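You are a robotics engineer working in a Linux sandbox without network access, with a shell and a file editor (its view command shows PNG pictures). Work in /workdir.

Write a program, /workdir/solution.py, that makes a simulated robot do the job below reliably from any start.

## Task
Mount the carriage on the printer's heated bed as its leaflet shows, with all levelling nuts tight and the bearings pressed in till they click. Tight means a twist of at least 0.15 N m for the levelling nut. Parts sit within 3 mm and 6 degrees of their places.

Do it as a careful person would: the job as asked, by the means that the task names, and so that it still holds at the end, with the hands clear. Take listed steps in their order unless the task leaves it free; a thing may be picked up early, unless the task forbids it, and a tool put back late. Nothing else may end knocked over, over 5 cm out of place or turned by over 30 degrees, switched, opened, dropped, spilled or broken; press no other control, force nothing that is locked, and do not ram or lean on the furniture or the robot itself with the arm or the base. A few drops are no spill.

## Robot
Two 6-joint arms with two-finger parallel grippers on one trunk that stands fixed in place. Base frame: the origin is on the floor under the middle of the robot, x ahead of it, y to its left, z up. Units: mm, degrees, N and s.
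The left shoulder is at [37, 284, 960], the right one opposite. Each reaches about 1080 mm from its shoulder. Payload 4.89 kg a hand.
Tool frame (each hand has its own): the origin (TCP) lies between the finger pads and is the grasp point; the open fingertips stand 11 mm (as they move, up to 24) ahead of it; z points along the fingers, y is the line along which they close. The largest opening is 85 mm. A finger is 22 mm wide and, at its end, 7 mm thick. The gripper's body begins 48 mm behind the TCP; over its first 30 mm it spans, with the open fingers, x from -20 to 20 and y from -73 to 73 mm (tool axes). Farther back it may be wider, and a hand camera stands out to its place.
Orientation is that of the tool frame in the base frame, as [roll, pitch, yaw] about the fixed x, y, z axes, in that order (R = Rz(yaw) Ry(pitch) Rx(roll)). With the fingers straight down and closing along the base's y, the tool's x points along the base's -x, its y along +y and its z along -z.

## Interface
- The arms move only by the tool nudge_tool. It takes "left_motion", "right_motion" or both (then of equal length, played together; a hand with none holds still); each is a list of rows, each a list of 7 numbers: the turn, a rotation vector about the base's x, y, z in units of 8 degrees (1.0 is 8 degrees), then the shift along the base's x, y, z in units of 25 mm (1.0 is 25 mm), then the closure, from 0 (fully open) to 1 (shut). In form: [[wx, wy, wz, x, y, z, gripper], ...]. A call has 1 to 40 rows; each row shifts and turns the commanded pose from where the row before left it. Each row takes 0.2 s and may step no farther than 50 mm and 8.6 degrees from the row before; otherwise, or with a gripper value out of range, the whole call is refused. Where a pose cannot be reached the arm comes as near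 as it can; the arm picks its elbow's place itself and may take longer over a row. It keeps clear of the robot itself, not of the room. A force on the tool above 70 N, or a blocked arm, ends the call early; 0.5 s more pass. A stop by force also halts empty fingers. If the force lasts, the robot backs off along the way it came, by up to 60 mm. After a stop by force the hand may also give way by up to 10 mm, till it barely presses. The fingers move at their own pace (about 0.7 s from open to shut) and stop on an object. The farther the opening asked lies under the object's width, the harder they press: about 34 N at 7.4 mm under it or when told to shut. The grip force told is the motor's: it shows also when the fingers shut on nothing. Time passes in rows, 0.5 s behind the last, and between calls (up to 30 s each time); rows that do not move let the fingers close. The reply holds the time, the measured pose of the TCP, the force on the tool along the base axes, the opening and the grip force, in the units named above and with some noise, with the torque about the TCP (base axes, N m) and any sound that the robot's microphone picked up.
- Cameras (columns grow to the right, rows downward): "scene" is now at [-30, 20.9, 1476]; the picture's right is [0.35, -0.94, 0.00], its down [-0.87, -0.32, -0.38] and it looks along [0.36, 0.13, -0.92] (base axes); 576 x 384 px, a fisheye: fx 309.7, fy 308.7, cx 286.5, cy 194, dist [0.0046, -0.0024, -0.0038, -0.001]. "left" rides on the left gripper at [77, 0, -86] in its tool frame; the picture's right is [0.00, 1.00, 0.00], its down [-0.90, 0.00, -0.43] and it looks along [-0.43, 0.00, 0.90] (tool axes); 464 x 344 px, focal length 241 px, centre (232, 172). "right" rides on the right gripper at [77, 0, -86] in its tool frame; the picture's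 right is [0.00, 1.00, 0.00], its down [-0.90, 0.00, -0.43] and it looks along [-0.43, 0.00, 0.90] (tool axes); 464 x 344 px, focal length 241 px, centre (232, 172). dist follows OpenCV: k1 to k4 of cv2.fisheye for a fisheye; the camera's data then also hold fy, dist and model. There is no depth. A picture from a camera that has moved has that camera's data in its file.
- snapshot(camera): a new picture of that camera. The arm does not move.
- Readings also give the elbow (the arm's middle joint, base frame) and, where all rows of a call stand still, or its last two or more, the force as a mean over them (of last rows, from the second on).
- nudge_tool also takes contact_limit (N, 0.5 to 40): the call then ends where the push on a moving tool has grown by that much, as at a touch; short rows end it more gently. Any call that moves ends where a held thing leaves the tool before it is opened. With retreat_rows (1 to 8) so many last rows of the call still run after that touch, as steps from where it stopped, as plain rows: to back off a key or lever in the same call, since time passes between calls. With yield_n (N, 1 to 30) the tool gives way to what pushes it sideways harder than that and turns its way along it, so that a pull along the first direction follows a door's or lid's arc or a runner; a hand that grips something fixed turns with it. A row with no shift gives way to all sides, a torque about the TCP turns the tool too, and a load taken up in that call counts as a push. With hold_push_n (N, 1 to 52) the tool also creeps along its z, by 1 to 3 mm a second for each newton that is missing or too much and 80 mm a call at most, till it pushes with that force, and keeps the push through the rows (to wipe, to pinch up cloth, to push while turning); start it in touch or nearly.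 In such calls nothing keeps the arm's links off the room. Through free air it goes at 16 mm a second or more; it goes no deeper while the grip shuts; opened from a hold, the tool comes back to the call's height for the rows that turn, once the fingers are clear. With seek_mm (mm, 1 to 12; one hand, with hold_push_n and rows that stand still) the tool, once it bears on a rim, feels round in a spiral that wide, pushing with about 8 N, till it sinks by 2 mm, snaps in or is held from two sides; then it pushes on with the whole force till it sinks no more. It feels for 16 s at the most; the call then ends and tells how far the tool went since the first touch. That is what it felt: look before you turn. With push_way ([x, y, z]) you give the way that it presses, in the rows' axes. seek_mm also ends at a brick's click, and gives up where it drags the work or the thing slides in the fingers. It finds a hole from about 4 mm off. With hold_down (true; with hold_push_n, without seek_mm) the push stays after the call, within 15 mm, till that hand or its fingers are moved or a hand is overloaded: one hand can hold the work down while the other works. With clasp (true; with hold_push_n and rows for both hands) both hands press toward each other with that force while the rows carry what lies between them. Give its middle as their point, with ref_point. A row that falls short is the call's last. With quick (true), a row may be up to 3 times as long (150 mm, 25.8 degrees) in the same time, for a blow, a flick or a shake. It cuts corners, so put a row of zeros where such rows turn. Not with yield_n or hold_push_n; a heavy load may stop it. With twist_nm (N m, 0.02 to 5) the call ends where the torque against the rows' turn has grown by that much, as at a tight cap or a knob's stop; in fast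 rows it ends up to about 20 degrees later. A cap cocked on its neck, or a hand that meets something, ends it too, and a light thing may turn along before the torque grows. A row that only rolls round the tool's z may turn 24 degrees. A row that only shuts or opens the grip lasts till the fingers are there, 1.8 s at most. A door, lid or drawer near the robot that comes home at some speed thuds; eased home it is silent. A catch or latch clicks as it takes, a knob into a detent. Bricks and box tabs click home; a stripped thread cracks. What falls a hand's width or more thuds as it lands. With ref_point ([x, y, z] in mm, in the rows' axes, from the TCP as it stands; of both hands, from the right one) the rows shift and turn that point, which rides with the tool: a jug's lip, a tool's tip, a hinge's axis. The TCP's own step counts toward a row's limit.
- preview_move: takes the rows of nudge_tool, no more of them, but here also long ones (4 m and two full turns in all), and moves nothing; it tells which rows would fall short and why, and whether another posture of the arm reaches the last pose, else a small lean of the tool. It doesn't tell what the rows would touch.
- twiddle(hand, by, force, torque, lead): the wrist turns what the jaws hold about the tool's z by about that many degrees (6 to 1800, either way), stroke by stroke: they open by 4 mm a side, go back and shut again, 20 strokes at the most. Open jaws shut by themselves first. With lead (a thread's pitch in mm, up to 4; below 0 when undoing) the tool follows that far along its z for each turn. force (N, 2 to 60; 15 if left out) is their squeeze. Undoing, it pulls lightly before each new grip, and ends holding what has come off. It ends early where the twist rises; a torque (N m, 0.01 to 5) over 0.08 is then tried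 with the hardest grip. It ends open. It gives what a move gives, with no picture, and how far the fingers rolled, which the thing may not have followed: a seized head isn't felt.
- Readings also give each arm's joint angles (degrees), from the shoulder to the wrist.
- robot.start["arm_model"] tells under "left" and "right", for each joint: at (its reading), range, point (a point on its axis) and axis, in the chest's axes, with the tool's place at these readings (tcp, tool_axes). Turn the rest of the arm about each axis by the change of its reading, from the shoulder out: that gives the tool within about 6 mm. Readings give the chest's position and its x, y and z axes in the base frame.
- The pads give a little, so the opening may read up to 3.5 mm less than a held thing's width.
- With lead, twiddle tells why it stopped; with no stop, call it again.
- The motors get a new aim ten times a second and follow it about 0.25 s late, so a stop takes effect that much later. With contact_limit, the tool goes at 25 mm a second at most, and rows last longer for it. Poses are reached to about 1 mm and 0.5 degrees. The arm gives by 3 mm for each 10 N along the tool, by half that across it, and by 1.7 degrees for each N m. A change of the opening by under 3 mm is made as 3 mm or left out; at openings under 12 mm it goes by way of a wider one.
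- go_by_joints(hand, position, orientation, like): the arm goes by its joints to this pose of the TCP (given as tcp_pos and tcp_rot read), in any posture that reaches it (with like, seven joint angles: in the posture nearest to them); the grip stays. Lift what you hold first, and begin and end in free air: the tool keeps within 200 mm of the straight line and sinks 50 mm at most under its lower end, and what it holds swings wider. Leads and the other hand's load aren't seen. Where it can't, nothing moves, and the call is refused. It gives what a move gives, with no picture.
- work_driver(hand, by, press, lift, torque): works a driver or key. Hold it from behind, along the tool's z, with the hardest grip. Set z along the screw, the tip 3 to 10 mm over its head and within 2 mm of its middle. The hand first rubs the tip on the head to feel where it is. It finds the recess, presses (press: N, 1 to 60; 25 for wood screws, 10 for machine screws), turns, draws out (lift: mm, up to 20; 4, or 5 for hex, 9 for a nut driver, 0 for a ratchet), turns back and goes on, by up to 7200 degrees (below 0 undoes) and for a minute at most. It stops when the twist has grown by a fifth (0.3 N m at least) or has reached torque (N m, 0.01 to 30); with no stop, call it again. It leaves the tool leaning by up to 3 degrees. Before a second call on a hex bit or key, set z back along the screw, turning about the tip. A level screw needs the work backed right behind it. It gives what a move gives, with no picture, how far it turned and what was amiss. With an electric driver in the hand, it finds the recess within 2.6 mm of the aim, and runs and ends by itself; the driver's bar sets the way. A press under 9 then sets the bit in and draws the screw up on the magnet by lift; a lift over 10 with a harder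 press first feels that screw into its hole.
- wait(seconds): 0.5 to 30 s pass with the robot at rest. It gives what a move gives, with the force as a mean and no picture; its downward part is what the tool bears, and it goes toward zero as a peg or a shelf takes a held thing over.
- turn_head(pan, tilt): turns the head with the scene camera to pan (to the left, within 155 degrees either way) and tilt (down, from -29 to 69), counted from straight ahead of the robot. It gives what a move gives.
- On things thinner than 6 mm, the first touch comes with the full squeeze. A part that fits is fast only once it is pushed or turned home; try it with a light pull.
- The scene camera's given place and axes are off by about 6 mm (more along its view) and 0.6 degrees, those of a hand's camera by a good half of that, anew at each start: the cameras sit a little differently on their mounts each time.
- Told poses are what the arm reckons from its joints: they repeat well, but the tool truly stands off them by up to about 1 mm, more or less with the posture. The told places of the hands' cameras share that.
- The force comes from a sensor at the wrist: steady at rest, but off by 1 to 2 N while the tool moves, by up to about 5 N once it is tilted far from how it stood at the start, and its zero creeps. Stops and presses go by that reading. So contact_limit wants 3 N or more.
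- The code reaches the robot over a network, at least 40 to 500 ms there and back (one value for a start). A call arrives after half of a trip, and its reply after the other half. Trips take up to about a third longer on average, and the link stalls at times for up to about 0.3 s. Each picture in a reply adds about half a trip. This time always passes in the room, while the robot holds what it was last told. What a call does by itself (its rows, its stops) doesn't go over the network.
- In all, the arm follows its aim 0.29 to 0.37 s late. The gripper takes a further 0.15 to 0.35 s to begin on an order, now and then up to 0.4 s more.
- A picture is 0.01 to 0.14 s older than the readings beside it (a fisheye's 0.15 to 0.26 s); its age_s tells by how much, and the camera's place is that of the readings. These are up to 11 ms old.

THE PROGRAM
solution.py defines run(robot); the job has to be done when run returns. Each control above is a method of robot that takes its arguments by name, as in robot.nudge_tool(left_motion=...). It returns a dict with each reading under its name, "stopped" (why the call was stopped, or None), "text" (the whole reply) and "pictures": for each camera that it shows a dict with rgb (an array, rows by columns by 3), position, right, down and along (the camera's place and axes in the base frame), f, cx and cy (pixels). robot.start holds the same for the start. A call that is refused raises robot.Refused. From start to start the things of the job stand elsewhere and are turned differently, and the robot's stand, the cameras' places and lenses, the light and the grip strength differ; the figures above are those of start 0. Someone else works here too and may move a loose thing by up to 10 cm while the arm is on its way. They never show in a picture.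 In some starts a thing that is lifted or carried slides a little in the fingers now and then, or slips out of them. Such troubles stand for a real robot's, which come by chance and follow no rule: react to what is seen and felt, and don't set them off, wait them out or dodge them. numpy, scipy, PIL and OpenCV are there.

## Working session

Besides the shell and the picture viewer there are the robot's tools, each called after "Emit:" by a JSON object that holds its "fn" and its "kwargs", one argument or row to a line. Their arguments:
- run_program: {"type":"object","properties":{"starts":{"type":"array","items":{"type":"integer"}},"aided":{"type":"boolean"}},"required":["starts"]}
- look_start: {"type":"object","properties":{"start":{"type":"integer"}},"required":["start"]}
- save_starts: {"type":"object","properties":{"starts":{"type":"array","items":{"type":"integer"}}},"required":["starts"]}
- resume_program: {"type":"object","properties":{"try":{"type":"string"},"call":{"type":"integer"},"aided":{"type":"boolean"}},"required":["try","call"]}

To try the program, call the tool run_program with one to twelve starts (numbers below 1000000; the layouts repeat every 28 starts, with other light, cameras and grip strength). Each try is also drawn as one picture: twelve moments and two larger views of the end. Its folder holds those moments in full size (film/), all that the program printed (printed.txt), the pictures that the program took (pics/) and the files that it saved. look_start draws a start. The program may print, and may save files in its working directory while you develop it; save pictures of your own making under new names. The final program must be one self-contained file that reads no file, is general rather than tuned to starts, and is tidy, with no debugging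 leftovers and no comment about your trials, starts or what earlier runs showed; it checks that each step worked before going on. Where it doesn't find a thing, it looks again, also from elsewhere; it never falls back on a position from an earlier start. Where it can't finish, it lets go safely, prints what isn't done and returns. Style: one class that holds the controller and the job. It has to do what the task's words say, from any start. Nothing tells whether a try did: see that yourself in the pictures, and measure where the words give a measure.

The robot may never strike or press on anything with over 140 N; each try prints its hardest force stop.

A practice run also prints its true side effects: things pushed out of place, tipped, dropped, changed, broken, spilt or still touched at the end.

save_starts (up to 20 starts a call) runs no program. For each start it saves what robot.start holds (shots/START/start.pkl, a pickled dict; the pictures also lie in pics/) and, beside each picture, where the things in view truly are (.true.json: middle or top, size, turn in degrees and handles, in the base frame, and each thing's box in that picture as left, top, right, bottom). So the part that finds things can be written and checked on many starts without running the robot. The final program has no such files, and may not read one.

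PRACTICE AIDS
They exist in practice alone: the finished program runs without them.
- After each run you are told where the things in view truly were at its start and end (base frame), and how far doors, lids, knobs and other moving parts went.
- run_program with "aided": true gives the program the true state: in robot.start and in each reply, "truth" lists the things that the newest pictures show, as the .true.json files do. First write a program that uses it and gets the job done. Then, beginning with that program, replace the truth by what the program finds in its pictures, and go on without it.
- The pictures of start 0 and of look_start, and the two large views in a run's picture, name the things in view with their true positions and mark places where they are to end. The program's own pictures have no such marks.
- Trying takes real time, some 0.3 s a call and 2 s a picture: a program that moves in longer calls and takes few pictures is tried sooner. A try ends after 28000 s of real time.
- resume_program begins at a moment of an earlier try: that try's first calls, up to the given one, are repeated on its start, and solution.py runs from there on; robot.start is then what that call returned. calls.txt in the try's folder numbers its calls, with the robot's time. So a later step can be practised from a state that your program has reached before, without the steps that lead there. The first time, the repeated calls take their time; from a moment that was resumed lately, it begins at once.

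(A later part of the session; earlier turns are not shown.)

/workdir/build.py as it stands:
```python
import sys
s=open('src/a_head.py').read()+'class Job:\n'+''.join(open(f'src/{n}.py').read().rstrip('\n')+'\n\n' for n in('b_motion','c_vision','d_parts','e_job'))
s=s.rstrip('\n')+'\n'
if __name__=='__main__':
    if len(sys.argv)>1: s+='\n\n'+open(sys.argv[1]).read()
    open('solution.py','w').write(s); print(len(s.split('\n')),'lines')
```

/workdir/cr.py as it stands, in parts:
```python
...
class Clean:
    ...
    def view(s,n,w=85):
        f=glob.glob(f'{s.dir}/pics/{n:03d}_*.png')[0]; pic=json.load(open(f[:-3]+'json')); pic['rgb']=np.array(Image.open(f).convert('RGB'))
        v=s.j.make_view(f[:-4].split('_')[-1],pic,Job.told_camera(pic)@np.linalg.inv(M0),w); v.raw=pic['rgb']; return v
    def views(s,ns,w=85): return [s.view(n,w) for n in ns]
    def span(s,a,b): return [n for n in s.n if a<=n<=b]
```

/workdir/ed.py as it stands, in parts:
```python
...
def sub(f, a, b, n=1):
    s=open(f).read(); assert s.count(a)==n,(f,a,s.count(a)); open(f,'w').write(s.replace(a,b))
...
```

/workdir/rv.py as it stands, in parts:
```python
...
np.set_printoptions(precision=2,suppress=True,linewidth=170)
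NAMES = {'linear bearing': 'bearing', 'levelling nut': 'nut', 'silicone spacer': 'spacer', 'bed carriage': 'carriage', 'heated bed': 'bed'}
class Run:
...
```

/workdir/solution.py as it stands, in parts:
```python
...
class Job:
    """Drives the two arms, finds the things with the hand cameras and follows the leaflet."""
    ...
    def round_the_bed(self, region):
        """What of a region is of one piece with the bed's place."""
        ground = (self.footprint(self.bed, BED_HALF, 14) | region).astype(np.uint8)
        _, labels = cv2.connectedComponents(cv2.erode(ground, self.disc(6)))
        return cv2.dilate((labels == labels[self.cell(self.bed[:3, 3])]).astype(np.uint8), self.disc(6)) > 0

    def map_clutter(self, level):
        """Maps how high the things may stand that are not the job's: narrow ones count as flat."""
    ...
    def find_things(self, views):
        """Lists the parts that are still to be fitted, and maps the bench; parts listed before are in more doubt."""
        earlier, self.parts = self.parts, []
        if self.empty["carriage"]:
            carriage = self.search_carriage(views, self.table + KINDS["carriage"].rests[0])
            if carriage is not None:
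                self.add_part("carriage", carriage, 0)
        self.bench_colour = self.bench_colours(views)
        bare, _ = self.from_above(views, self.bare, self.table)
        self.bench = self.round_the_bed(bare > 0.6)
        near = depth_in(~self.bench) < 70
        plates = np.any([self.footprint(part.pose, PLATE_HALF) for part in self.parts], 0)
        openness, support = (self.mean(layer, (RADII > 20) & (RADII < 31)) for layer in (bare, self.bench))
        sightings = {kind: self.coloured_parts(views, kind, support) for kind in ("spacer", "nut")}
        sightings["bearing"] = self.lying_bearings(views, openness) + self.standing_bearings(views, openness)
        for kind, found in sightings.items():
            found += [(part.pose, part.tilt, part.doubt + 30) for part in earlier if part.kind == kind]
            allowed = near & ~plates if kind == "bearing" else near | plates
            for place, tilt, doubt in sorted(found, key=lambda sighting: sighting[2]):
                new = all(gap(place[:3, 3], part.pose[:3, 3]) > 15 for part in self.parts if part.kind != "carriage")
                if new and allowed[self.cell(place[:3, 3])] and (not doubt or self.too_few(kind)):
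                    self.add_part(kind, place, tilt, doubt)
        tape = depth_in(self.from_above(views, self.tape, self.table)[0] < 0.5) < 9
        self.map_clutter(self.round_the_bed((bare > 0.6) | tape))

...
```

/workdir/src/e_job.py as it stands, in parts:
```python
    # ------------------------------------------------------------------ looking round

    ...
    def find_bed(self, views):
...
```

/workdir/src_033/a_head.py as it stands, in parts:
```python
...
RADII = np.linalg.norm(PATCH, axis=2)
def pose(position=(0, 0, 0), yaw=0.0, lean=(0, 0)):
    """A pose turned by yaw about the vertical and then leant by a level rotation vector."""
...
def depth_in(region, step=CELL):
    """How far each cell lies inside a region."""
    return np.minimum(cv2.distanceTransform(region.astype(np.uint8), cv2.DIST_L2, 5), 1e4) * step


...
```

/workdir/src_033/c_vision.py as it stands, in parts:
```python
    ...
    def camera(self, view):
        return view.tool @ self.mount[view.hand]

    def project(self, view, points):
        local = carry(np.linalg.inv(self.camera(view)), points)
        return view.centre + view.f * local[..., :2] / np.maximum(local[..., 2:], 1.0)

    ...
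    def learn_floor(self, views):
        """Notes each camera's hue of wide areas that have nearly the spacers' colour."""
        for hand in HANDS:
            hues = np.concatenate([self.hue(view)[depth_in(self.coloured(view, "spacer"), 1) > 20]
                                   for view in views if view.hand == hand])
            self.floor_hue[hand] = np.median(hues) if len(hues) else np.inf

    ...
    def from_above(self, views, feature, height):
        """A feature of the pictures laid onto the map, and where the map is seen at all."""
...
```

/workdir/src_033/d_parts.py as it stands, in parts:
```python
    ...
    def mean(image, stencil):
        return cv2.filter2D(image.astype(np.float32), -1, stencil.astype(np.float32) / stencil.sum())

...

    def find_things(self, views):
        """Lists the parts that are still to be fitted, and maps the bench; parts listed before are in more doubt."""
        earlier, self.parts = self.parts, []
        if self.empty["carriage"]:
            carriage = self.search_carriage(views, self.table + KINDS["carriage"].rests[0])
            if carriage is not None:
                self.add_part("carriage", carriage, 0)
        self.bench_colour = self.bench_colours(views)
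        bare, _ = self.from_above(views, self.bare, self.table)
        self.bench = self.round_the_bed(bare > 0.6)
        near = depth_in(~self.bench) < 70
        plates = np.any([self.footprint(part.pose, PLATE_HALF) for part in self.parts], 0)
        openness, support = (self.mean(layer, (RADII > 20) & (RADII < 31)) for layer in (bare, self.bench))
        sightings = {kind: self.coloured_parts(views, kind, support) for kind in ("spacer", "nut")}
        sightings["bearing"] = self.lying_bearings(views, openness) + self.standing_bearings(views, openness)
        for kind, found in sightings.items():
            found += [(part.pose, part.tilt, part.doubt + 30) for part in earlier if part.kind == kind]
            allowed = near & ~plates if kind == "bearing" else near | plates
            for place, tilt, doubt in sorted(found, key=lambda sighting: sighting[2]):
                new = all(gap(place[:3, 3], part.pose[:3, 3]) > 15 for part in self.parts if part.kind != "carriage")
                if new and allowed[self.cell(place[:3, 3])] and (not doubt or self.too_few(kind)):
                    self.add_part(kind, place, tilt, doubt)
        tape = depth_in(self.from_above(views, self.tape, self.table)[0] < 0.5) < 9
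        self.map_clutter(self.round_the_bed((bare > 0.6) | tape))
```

View /workdir/v.png

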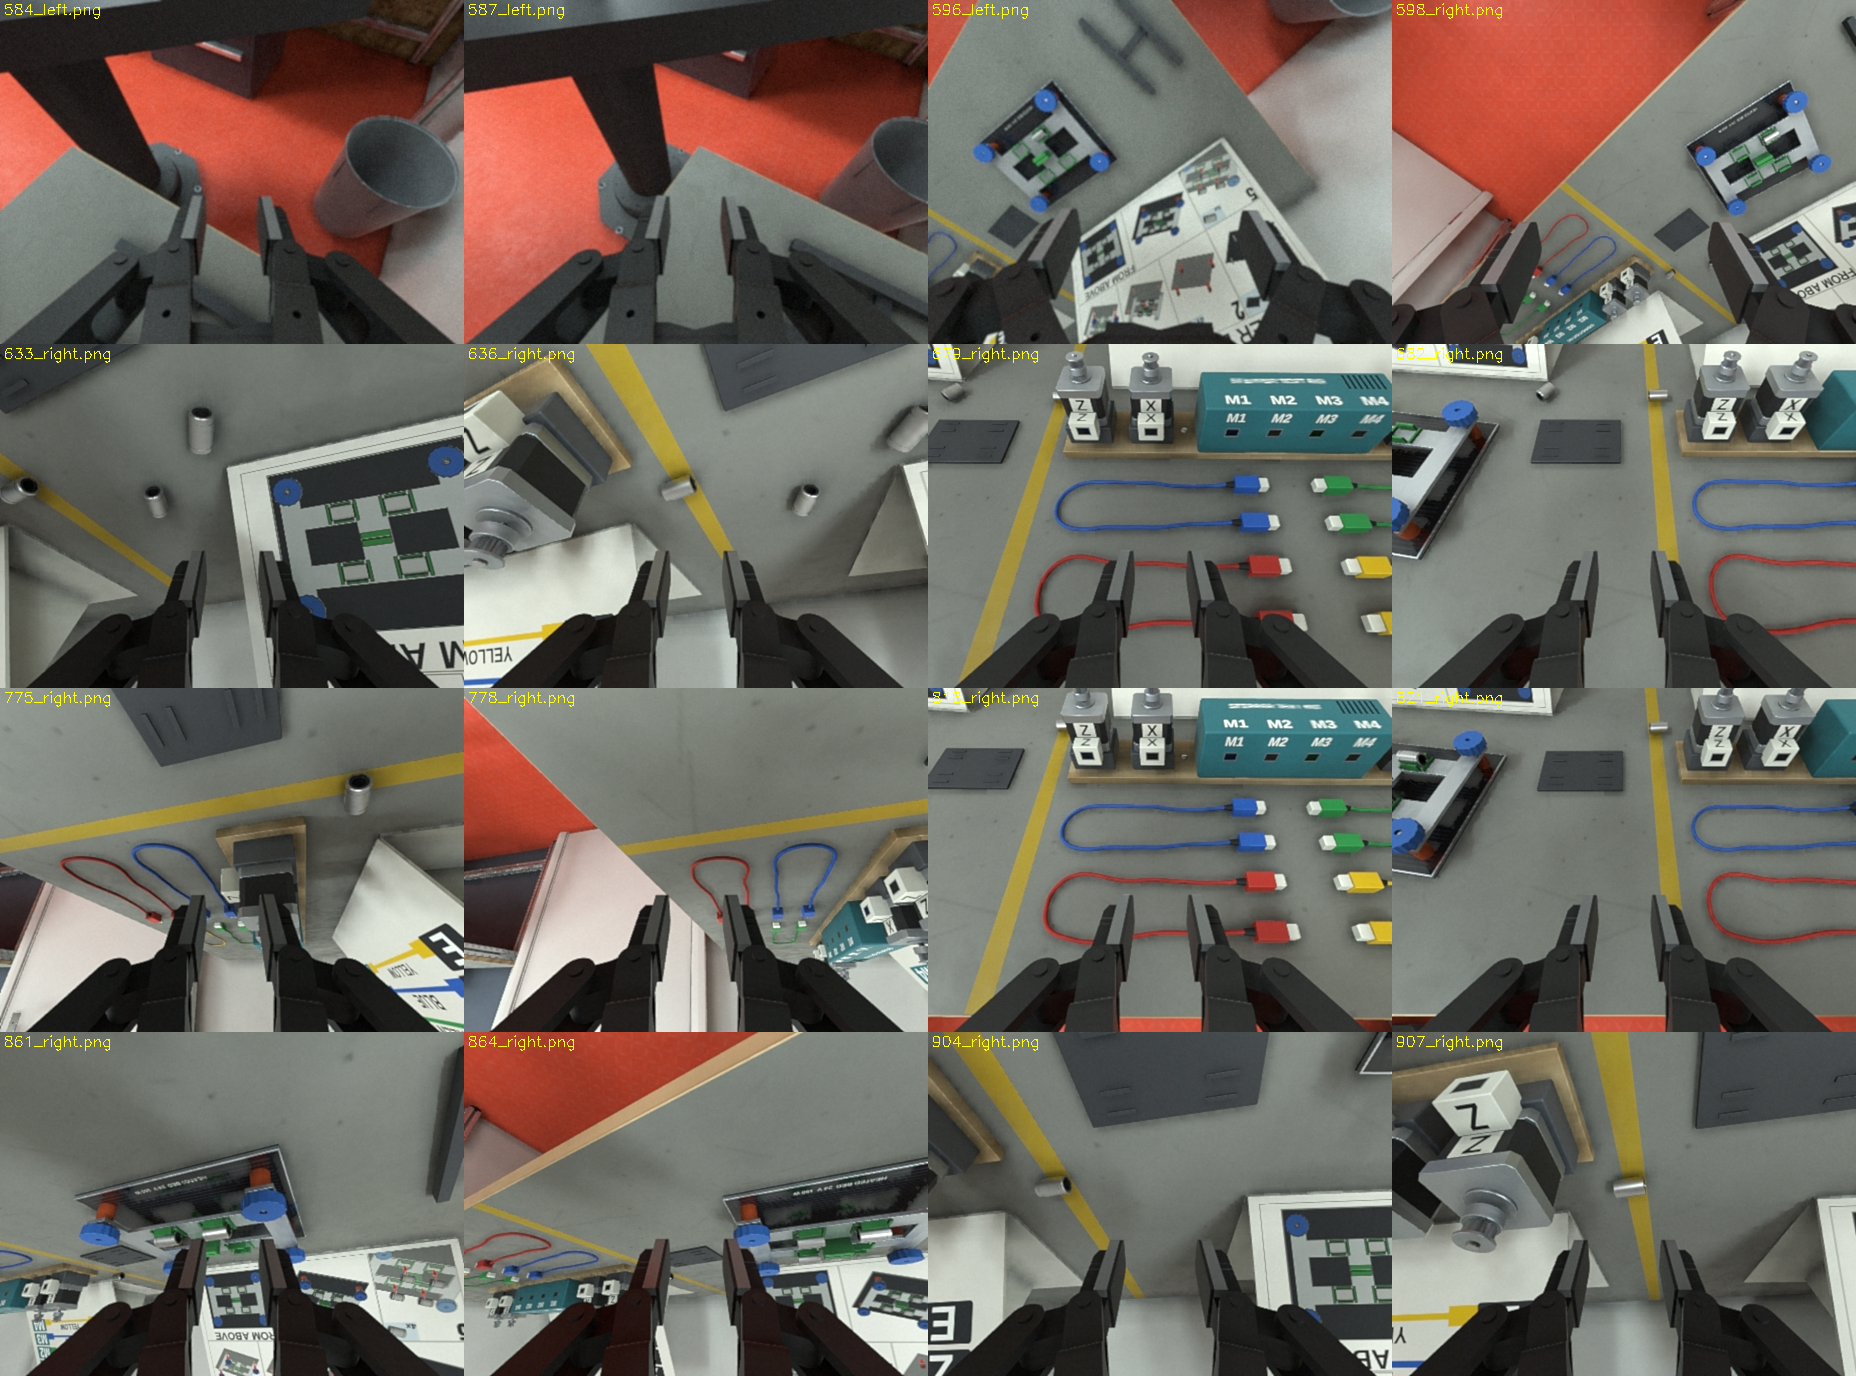

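```bash
cd /workdir && cat rv.py | head -30; cat > t57.py <<'E'
from cr import *
c=Clean('033_start173'); j=c.j
print()
def show(tag):
    print(tag,[(p.pose[:2,3].round().astype(int).tolist(),p.tilt,int(p.doubt)) for p in j.parts if p.kind=='bearing'])
V=c.views(c.n[:12]); j.find_things(V); show('first')
j.empty={'spacer':[],'carriage':[],'nut':[],'bearing':[0,1,2]}
for a,b,n in ((279,319,4),(591,630,3),(686,725,2),(782,815,1),(825,858,1),(868,901,1)):
    j.empty['bearing']=list(range(n)); j.parts=[]
    V=c.views(c.span(a,b)); j.learn_floor(V[:6]); j.find_bed(V[:6]); j.find_things(V[:6]); show(f'{a} high'); j.find_things(V); show(f'{a} close')
E
python3 t57.py
```

```text
"""helpers: reload the views of a dev run"""
import sys, glob, pickle, os, json
from build import s as src
exec(src)
from PIL import Image
np.set_printoptions(precision=2,suppress=True,linewidth=170)
NAMES = {'linear bearing': 'bearing', 'levelling nut': 'nut', 'silicone spacer': 'spacer', 'bed carriage': 'carriage', 'heated bed': 'bed'}
class Run:
    def __init__(s, name):
        s.dir=glob.glob(f'runs/*{name}')[-1] if not os.path.isdir(name) else name
        s.V=pickle.load(open(s.dir+'/views.pkl','rb'))
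        s.files=[f for f in sorted(glob.glob(s.dir+'/pics/*.png'),key=lambda f:int(os.path.basename(f).split('_')[0])) if not os.path.basename(f).startswith('000_') and 'scene' not in f]
    def job(s,n):
        v=s.V[n]; j=Job.__new__(Job); j.told_mount=v['told']; j.mount=dict(v['mount']); j.rim=dict(v.get('rim',dict.fromkeys(HANDS,BED_RIM))); j.table=v['table']; j.bed=v['bed']; j.empty=v['empty']
        j.held=v['held'] and SimpleNamespace(**v['held']); j.parts=[SimpleNamespace(**p) for p in v['parts']]
        if not hasattr(s,'fh'): j.floor_hue=s.fh={}; j.learn_floor([s.view(k,j) for k in range(6)])
        j.floor_hue=s.fh
        j.tool=lambda hand: v['tool']; j.width=lambda hand: v['w']
        return j
    def view(s,n,j=None):
        v=s.V[n]; j=j or s.job(n)
        pic=dict(rgb=np.array(Image.open(s.files[n]).convert('RGB')),f=v['f'],cx=v['cx'],cy=v['cy'])
        w=j.make_view(v['hand'],pic,v['tool'],v['w']); w.raw=pic['rgb']; return w
    def recal(s):
        if 'rim' in s.V[0]: return
        j=s.job(12)
        for h in HANDS:
            ns=[n for n in s.tagged('calib') if s.V[n]['hand']==h]
            j.bed=s.V[ns[-1]+1]['bed'].copy(); j.fit_camera(h,[s.view(n,j) for n in ns])
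        for V in s.V: V['mount']=dict(j.mount); V['rim']=dict(j.rim)
cal 0.96 cal 0.95 
first [([812, -170], 90, 0), ([926, -4], 90, 0), ([1002, -18], 90, 0), ([646, -212], 180, 46), ([1028, -122], 90, 85)]
279 high [([814, -168], 90, 0), ([922, -4], 90, 0), ([996, -18], 90, 0), ([1028, -122], 90, 37), ([952, 92], 90, 124), ([942, 34], 90, 131)]
279 close [([814, -168], 90, 0), ([924, -4], 90, 0), ([1080, 50], 90, 0), ([388, 172], 180, 16), ([996, -18], 90, 30), ([1028, -120], 90, 35), ([1040, 20], 90, 37), ([906, -288], 180, 47), ([722, 370], 90, 110), ([952, 92], 90, 154), ([942, 34], 90, 161), ([766, 462], 90, 180)]
591 high [([1000, -18], 90, 0), ([922, -4], 90, 22), ([1028, -122], 90, 32), ([952, 92], 90, 137), ([942, 34], 90, 159)]
591 close [([922, -2], 90, 0), ([1002, -14], 90, 0), ([1024, -118], 90, 0)]
686 high [([922, -4], 90, 0), ([1030, -122], 90, 44), ([952, 92], 90, 156), ([1002, 26], 90, 188)]
686 close [([924, -2], 90, 0), ([1028, -120], 90, 0)]
782 high [([1028, -122], 90, 45), ([942, 34], 90, 113), ([950, 92], 90, 173)]
782 close [([388, 172], 180, 17), ([1080, 50], 90, 27), ([1030, -122], 90, 27), ([908, -290], 180, 53), ([1042, 20], 90, 57), ([766, 460], 90, 76), ([942, 34], 90, 143), ([722, 370], 90, 153), ([950, 92], 90, 203)]
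825 high [([1028, -122], 90, 44), ([952, 92], 90, 147), ([944, 34], 90, 160)]
825 close [([388, 172], 180, 2), ([1078, 52], 90, 9), ([654, -64], 180, 25), ([1032, -122], 90, 34), ([640, -44], 180, 38), ([1040, 20], 90, 50), ([892, -310], 180, 52), ([720, 368], 90, 69), ([764, 462], 90, 138), ([952, 92], 90, 177), ([944, 34], 90, 190)]
868 high [([1028, -122], 90, 86), ([942, 34], 90, 135), ([952, 92], 90, 139)]
868 close [([1042, 20], 90, 10), ([386, 170], 180, 16), ([1078, 52], 90, 19), ([654, -64], 180, 22), ([1030, -122], 90, 26), ([908, -290], 180, 49), ([892, -310], 180, 50), ([766, 460], 90, 87), ([942, 34], 90, 165), ([952, 92], 90, 169)]
```

```bash
cd /workdir && grep -n "tape\|openness" src/*.py && cat build.py && cat ed.py && nproc
```

```text
src/d_parts.py:34:    def tape(view):
src/d_parts.py:149:    def lying_bearings(self, views, openness):
src/d_parts.py:152:            return (np.minimum(bar, 0.25) + 2 * np.minimum(alone, 0.1) + 0.3 * openness) * (bar > 0.05) * (alone > 0)
src/d_parts.py:174:    def standing_bearings(self, views, openness):
src/d_parts.py:182:                for cell in self.peaks(ring, (ring > 0.17) & (middle < -0.45) & (openness > 0.4))]
src/d_parts.py:206:        openness, support = (self.mean(layer, (RADII > 20) & (RADII < 31)) for layer in (bare, self.bench))
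src/d_parts.py:208:        sightings["bearing"] = self.lying_bearings(views, openness) + self.standing_bearings(views, openness)
src/d_parts.py:216:        tape = depth_in(self.from_above(views, self.tape, self.table)[0] < 0.5) < 9
src/d_parts.py:217:        self.map_clutter(self.round_the_bed((bare > 0.6) | tape))
import sys
s=open('src/a_head.py').read()+'class Job:\n'+''.join(open(f'src/{n}.py').read().rstrip('\n')+'\n\n' for n in('b_motion','c_vision','d_parts','e_job'))
s=s.rstrip('\n')+'\n'
if __name__=='__main__':
    if len(sys.argv)>1: s+='\n\n'+open(sys.argv[1]).read()
    open('solution.py','w').write(s); print(len(s.split('\n')),'lines')
A='src/a_head.py'; B='src/b_motion.py'; C='src/c_vision.py'; D='src/d_parts.py'; E='src/e_job.py'
def sub(f, a, b, n=1):
    s=open(f).read(); assert s.count(a)==n,(f,a,s.count(a)); open(f,'w').write(s.replace(a,b))
def between(f, a, b, new):
    s=open(f).read(); i=s.index(a); j=s.index(b,i+1) if b else len(s); open(f,'w').write(s[:i]+new+s[j:])
2
```

```bash
cd /workdir && cat > t58.py <<'E'
from cr import *
import textwrap, inspect
body=src[src.index('    def find_things'):src.index('    # ------------------------------------------------------------------ looking round')]
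new=body.replace('''        openness, support = (self.mean(layer, (RADII > 20) & (RADII < 31)) for layer in (bare, self.bench))
''','''        tape = depth_in(self.from_above(views, self.tape, self.table)[0] < 0.5) < 9
        openness, support = (self.mean(layer, (RADII > 20) & (RADII < 31)) for layer in (np.maximum(bare, tape), self.bench))
''')
assert new!=body
ns=dict(globals()); exec(textwrap.dedent(new),ns); Job.find2=ns['find_things']
def L(j): return [(*p.pose[:2,3].round().astype(int).tolist(),p.tilt,int(p.doubt)) for p in j.parts if p.kind=='bearing']
for d in sorted(glob.glob('runs/03[13]_*')):
    try: c=Clean(d[5:])
    except Exception as e: print(d,'skip',e); continue
    j=c.j; V=c.views(c.n[:12]); j.find_things(V); a=L(j); j.parts=[]; j.find2(V); b=L(j)
    print(d[5:], 'same' if a==b else f'\n   old {a}\n   new {b}', [x[3] for x in a],flush=True)
c=Clean('033_start173'); j=c.j; print()
j.empty={'spacer':[],'carriage':[],'nut':[],'bearing':[0,1,2]}
for a,b,n in ((279,319,4),(591,630,3),(686,725,2),(782,815,1),(825,858,1),(868,901,1)):
    j.empty['bearing']=list(range(n)); j.parts=[]
    V=c.views(c.span(a,b)); j.learn_floor(V[:6]); j.find_bed(V[:6]); j.find2(V[:6]); print(a,'high',L(j)); j.find2(V); print(a,'close',L(j))
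E
time python3 t58.py
```

```text
cal 0.94 cal 0.90 031_start153 same [0, 0, 0, 0]
cal 0.97 cal 0.93 031_start154 same [0, 0, 0, 0]
cal 0.93 cal 0.94 031_start155 same [0, 0, 0, 0]
cal 0.92 cal 0.94 031_start156 same [0, 0, 0, 0]
cal 0.93 cal 0.90 031_start157 same [0, 0, 0, 0]
cal 0.95 cal 0.90 031_start158 same [0, 0, 0, 0]
cal 0.95 cal 0.93 031_start159 same [0, 0, 0, 0]
cal 0.92 cal 0.90 031_start160 same [0, 0, 0, 37, 113, 154, 161]
cal 0.92 cal 0.93 031_start161 same [0, 0, 0, 0, 0]
cal 0.96 cal 0.93 031_start162 same [0, 0, 0, 0]
cal 0.96 cal 0.93 031_start163 same [0, 0, 0, 0]
cal 0.94 cal 0.94 031_start164 same [0, 0, 0, 0]
cal 0.95 cal 0.91 033_start157 same [0, 0, 0, 0]
cal 0.96 cal 0.95 033_start173 
   old [(812, -170, 90, 0), (926, -4, 90, 0), (1002, -18, 90, 0), (646, -212, 180, 46), (1028, -122, 90, 85)]
   new [(812, -170, 90, 0), (926, -4, 90, 0), (1002, -18, 90, 0), (1028, -122, 90, 0)] [0, 0, 0, 46, 85]
cal 0.92 cal 0.91 033_start174 same [0, 0, 0, 0]
cal 0.96 cal 0.95 033_start175 same [0, 0, 0, 0]
cal 0.97 cal 0.96 033_start176 same [0, 0, 0, 0]
cal 0.91 cal 0.93 033_start177 same [0, 0, 0, 0]
cal 0.94 cal 0.96 033_start178 same [0, 0, 0, 0]
cal 0.93 cal 0.92 033_start179 same [0, 0, 0, 0]
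cal 0.92 cal 0.91 033_start180 same [0, 0, 0, 0]
cal 0.93 cal 0.88 033_start181 
   old [(692, -160, 90, 0), (700, -266, 90, 0), (780, -162, 90, 0), (768, -136, 180, 46), (898, -292, 90, 96)]
   new [(692, -160, 90, 0), (700, -266, 90, 0), (780, -162, 90, 0), (898, -292, 90, 0)] [0, 0, 0, 46, 96]
cal 0.97 cal 0.96 033_start182 same [0, 0, 0, 0]
cal 0.92 cal 0.94 033_start183 same [0, 0, 0, 0]
cal 0.96 cal 0.95 
279 high [(814, -168, 90, 0), (922, -4, 90, 0), (996, -18, 90, 0), (1028, -122, 90, 0)]
279 close [(814, -168, 90, 0), (924, -4, 90, 0), (1028, -120, 90, 0), (1080, 50, 90, 0)]
591 high [(1000, -18, 90, 0), (1028, -122, 90, 0), (922, -4, 90, 22), (952, 92, 90, 137), (942, 34, 90, 159)]
591 close [(922, -2, 90, 0), (1002, -14, 90, 0), (1024, -118, 90, 0)]
686 high [(922, -4, 90, 0), (1030, -122, 90, 0)]
686 close [(924, -2, 90, 0), (1028, -120, 90, 0)]
782 high [(1028, -122, 90, 0)]
782 close [(1030, -122, 90, 0)]
825 high [(1028, -122, 90, 0)]
825 close [(1032, -122, 90, 0)]
868 high [(1028, -122, 90, 0)]
868 close [(1030, -122, 90, 0)]
real	5m50.420s
user	5m37.816s
sys	0m20.685s
```

```bash
cd /workdir && ls runs/033_start181/pics | grep png | tr '\n' ' '; python3 - <<'E'
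import sys; sys.argv=['x']
from cr import *
import cv2
c=Clean('033_start181'); j=c.j
P=np.array([898,-292,747.5]); ims=[]
for n in c.n:
    v=c.view(n); px=j.project(v,P); d=np.linalg.norm(j.camera(v)[:3,3]-P)
    if 30<px[0]<434 and 30<px[1]<314 and v.clear[int(px[1]),int(px[0])] and (n<=c.n[5] or d<300):
        im=v.raw.copy(); cv2.circle(im,tuple(px.astype(int).tolist()),22,(255,0,255),1); cv2.putText(im,str(n),(3,14),0,.5,(255,255,0)); ims.append(im)
print(len(ims)); ims=ims[:2]+ims[-6:]
h,w=ims[0].shape[:2]; out=np.zeros((2*h,4*w,3),np.uint8)
for k,i in enumerate(ims): out[k//4*h:k//4*h+h,k%4*w:k%4*w+w]=i
Image.fromarray(out).save('v.png')
E
```

```text
000_left.png 000_right.png 000_scene.png 006_left.png 008_right.png 012_left.png 014_right.png 017_left.png 020_right.png 031_left.png 034_left.png 038_left.png 044_right.png 047_right.png 051_right.png 055_right.png 058_right.png 070_right.png 081_right.png 086_left.png 090_left.png 101_left.png 109_left.png 113_left.png 116_left.png 127_left.png 135_left.png 140_right.png 143_right.png 153_right.png 163_right.png 168_left.png 171_left.png 182_left.png 191_left.png 196_right.png 199_right.png 209_right.png 258_left.png 261_left.png 271_left.png 321_right.png 325_right.png 335_right.png 384_right.png 388_right.png 398_right.png 438_right.png 451_left.png 463_left.png 476_right.png 490_left.png 493_left.png 503_left.png 513_left.png 518_right.png 521_right.png 531_right.png 540_right.png 544_right.png 547_right.png 558_right.png 572_right.png 576_right.png 579_right.png 592_left.png 594_right.png 597_left.png 599_right.png 602_left.png 604_right.png 608_right.png 611_right.png 627_right.png 631_right.png 640_right.png 652_right.png cal 0.93 cal 0.88 11
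```

View /workdir/v.png

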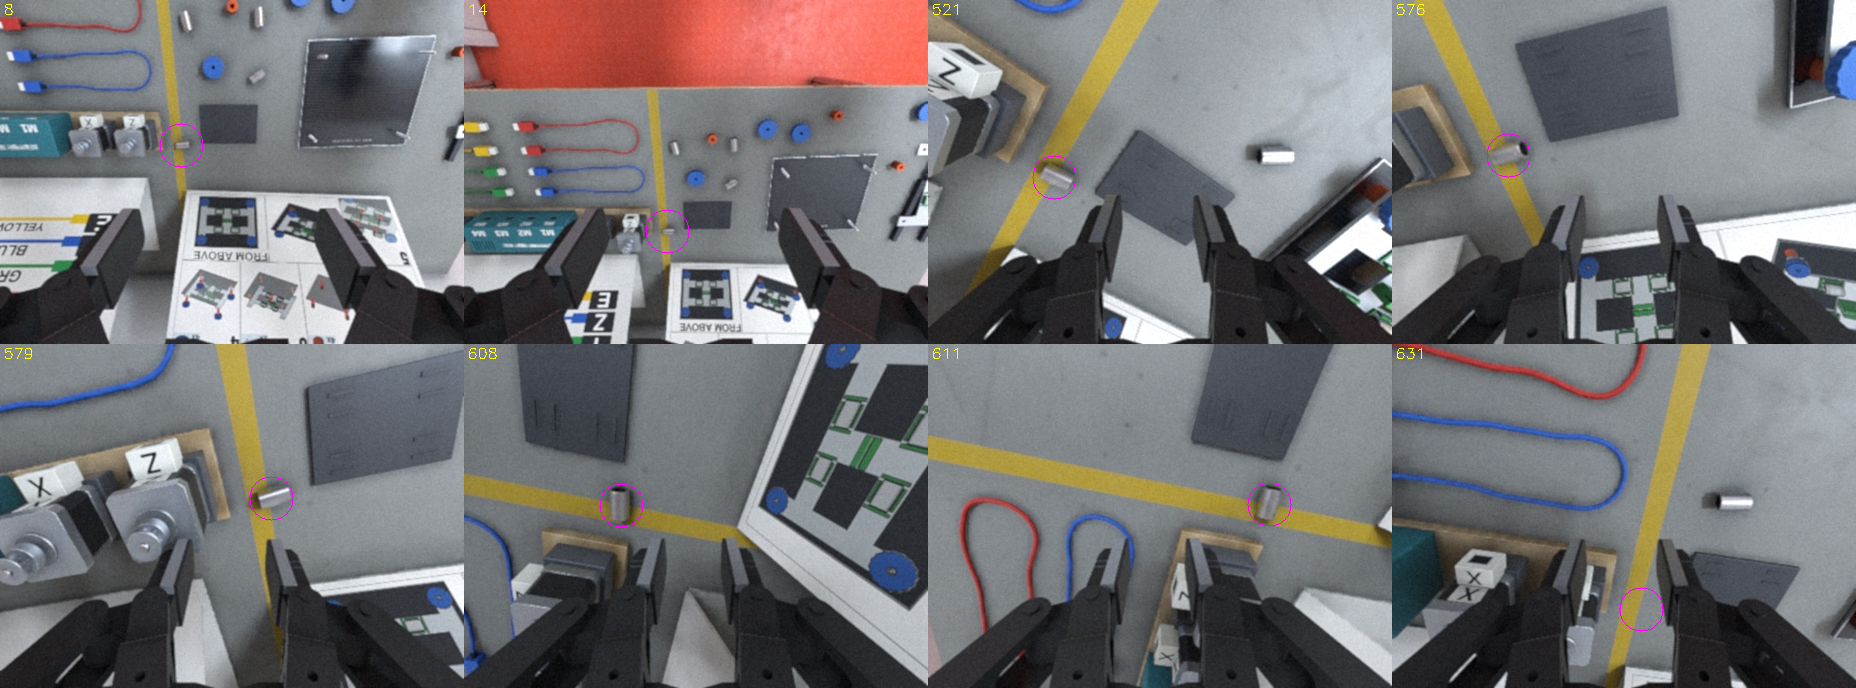

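```bash
cd /workdir && python3 - <<'E'
from ed import *
sub(D,'''        tape = depth_in(self.from_above(views, self.tape, self.table)[0] < 0.5) < 9
        self.map_clutter(self.round_the_bed((bare > 0.6) | tape))
''','''        self.map_clutter(self.round_the_bed(level > 0.6))
''')
sub(D,'''        self.bench = self.round_the_bed(bare > 0.6)
''','''        level = np.maximum(bare, depth_in(self.from_above(views, self.tape, self.table)[0] < 0.5) < 9)
        self.bench = self.round_the_bed(bare > 0.6)
''')
sub(D,'for layer in (bare, self.bench))','for layer in (level, self.bench))')
E
python3 build.py && diff solution_033.py solution.py; awk 'length>120' solution.py | wc -l; python3 -m pyflakes solution.py 2>&1 | head
cp -r src src_034; cp solution.py solution_034.py
python3 - <<'E'
import sys; sys.argv=['x']
from cr import *
for n in ('033_start173','033_start181'):
    c=Clean(n); j=c.j; j.find_things(c.views(c.n[:12])); print([(p.kind[0],*p.pose[:2,3].round().astype(int).tolist(),int(p.doubt)) for p in j.parts], j.clutter.sum())
E
```

```text
1473 lines
888a889
>         level = np.maximum(bare, depth_in(self.from_above(views, self.tape, self.table)[0] < 0.5) < 9)
892c893
<         openness, support = (self.mean(layer, (RADII > 20) & (RADII < 31)) for layer in (bare, self.bench))
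---
>         openness, support = (self.mean(layer, (RADII > 20) & (RADII < 31)) for layer in (level, self.bench))
902,903c903
<         tape = depth_in(self.from_above(views, self.tape, self.table)[0] < 0.5) < 9
<         self.map_clutter(self.round_the_bed((bare > 0.6) | tape))
---
>         self.map_clutter(self.round_the_bed(level > 0.6))
0
python3.13: No module named pyflakes
cal 0.96 cal 0.95 [('c', 521, 181, 0), ('s', 660, -153, 0), ('s', 558, -32, 0), ('s', 500, -12, 0), ('s', 460, 46, 0), ('n', 594, -119, 0), ('n', 747, -192, 0), ('n', 707, -248, 0), ('n', 824, -289, 0), ('b', 812, -170, 0), ('b', 926, -4, 0), ('b', 1002, -18, 0), ('b', 1028, -122, 0)] 31912898.83052826
cal 0.93 cal 0.88 [('c', 786, 275, 0), ('s', 741, 161, 0), ('s', 643, 18, 0), ('s', 682, -200, 0), ('s', 628, 234, 0), ('n', 674, -39, 0), ('n', 667, -100, 0), ('n', 637, 175, 0), ('n', 764, -231, 0), ('b', 692, -160, 0), ('b', 700, -266, 0), ('b', 780, -162, 0), ('b', 898, -292, 0)] 17384846.06670761
```

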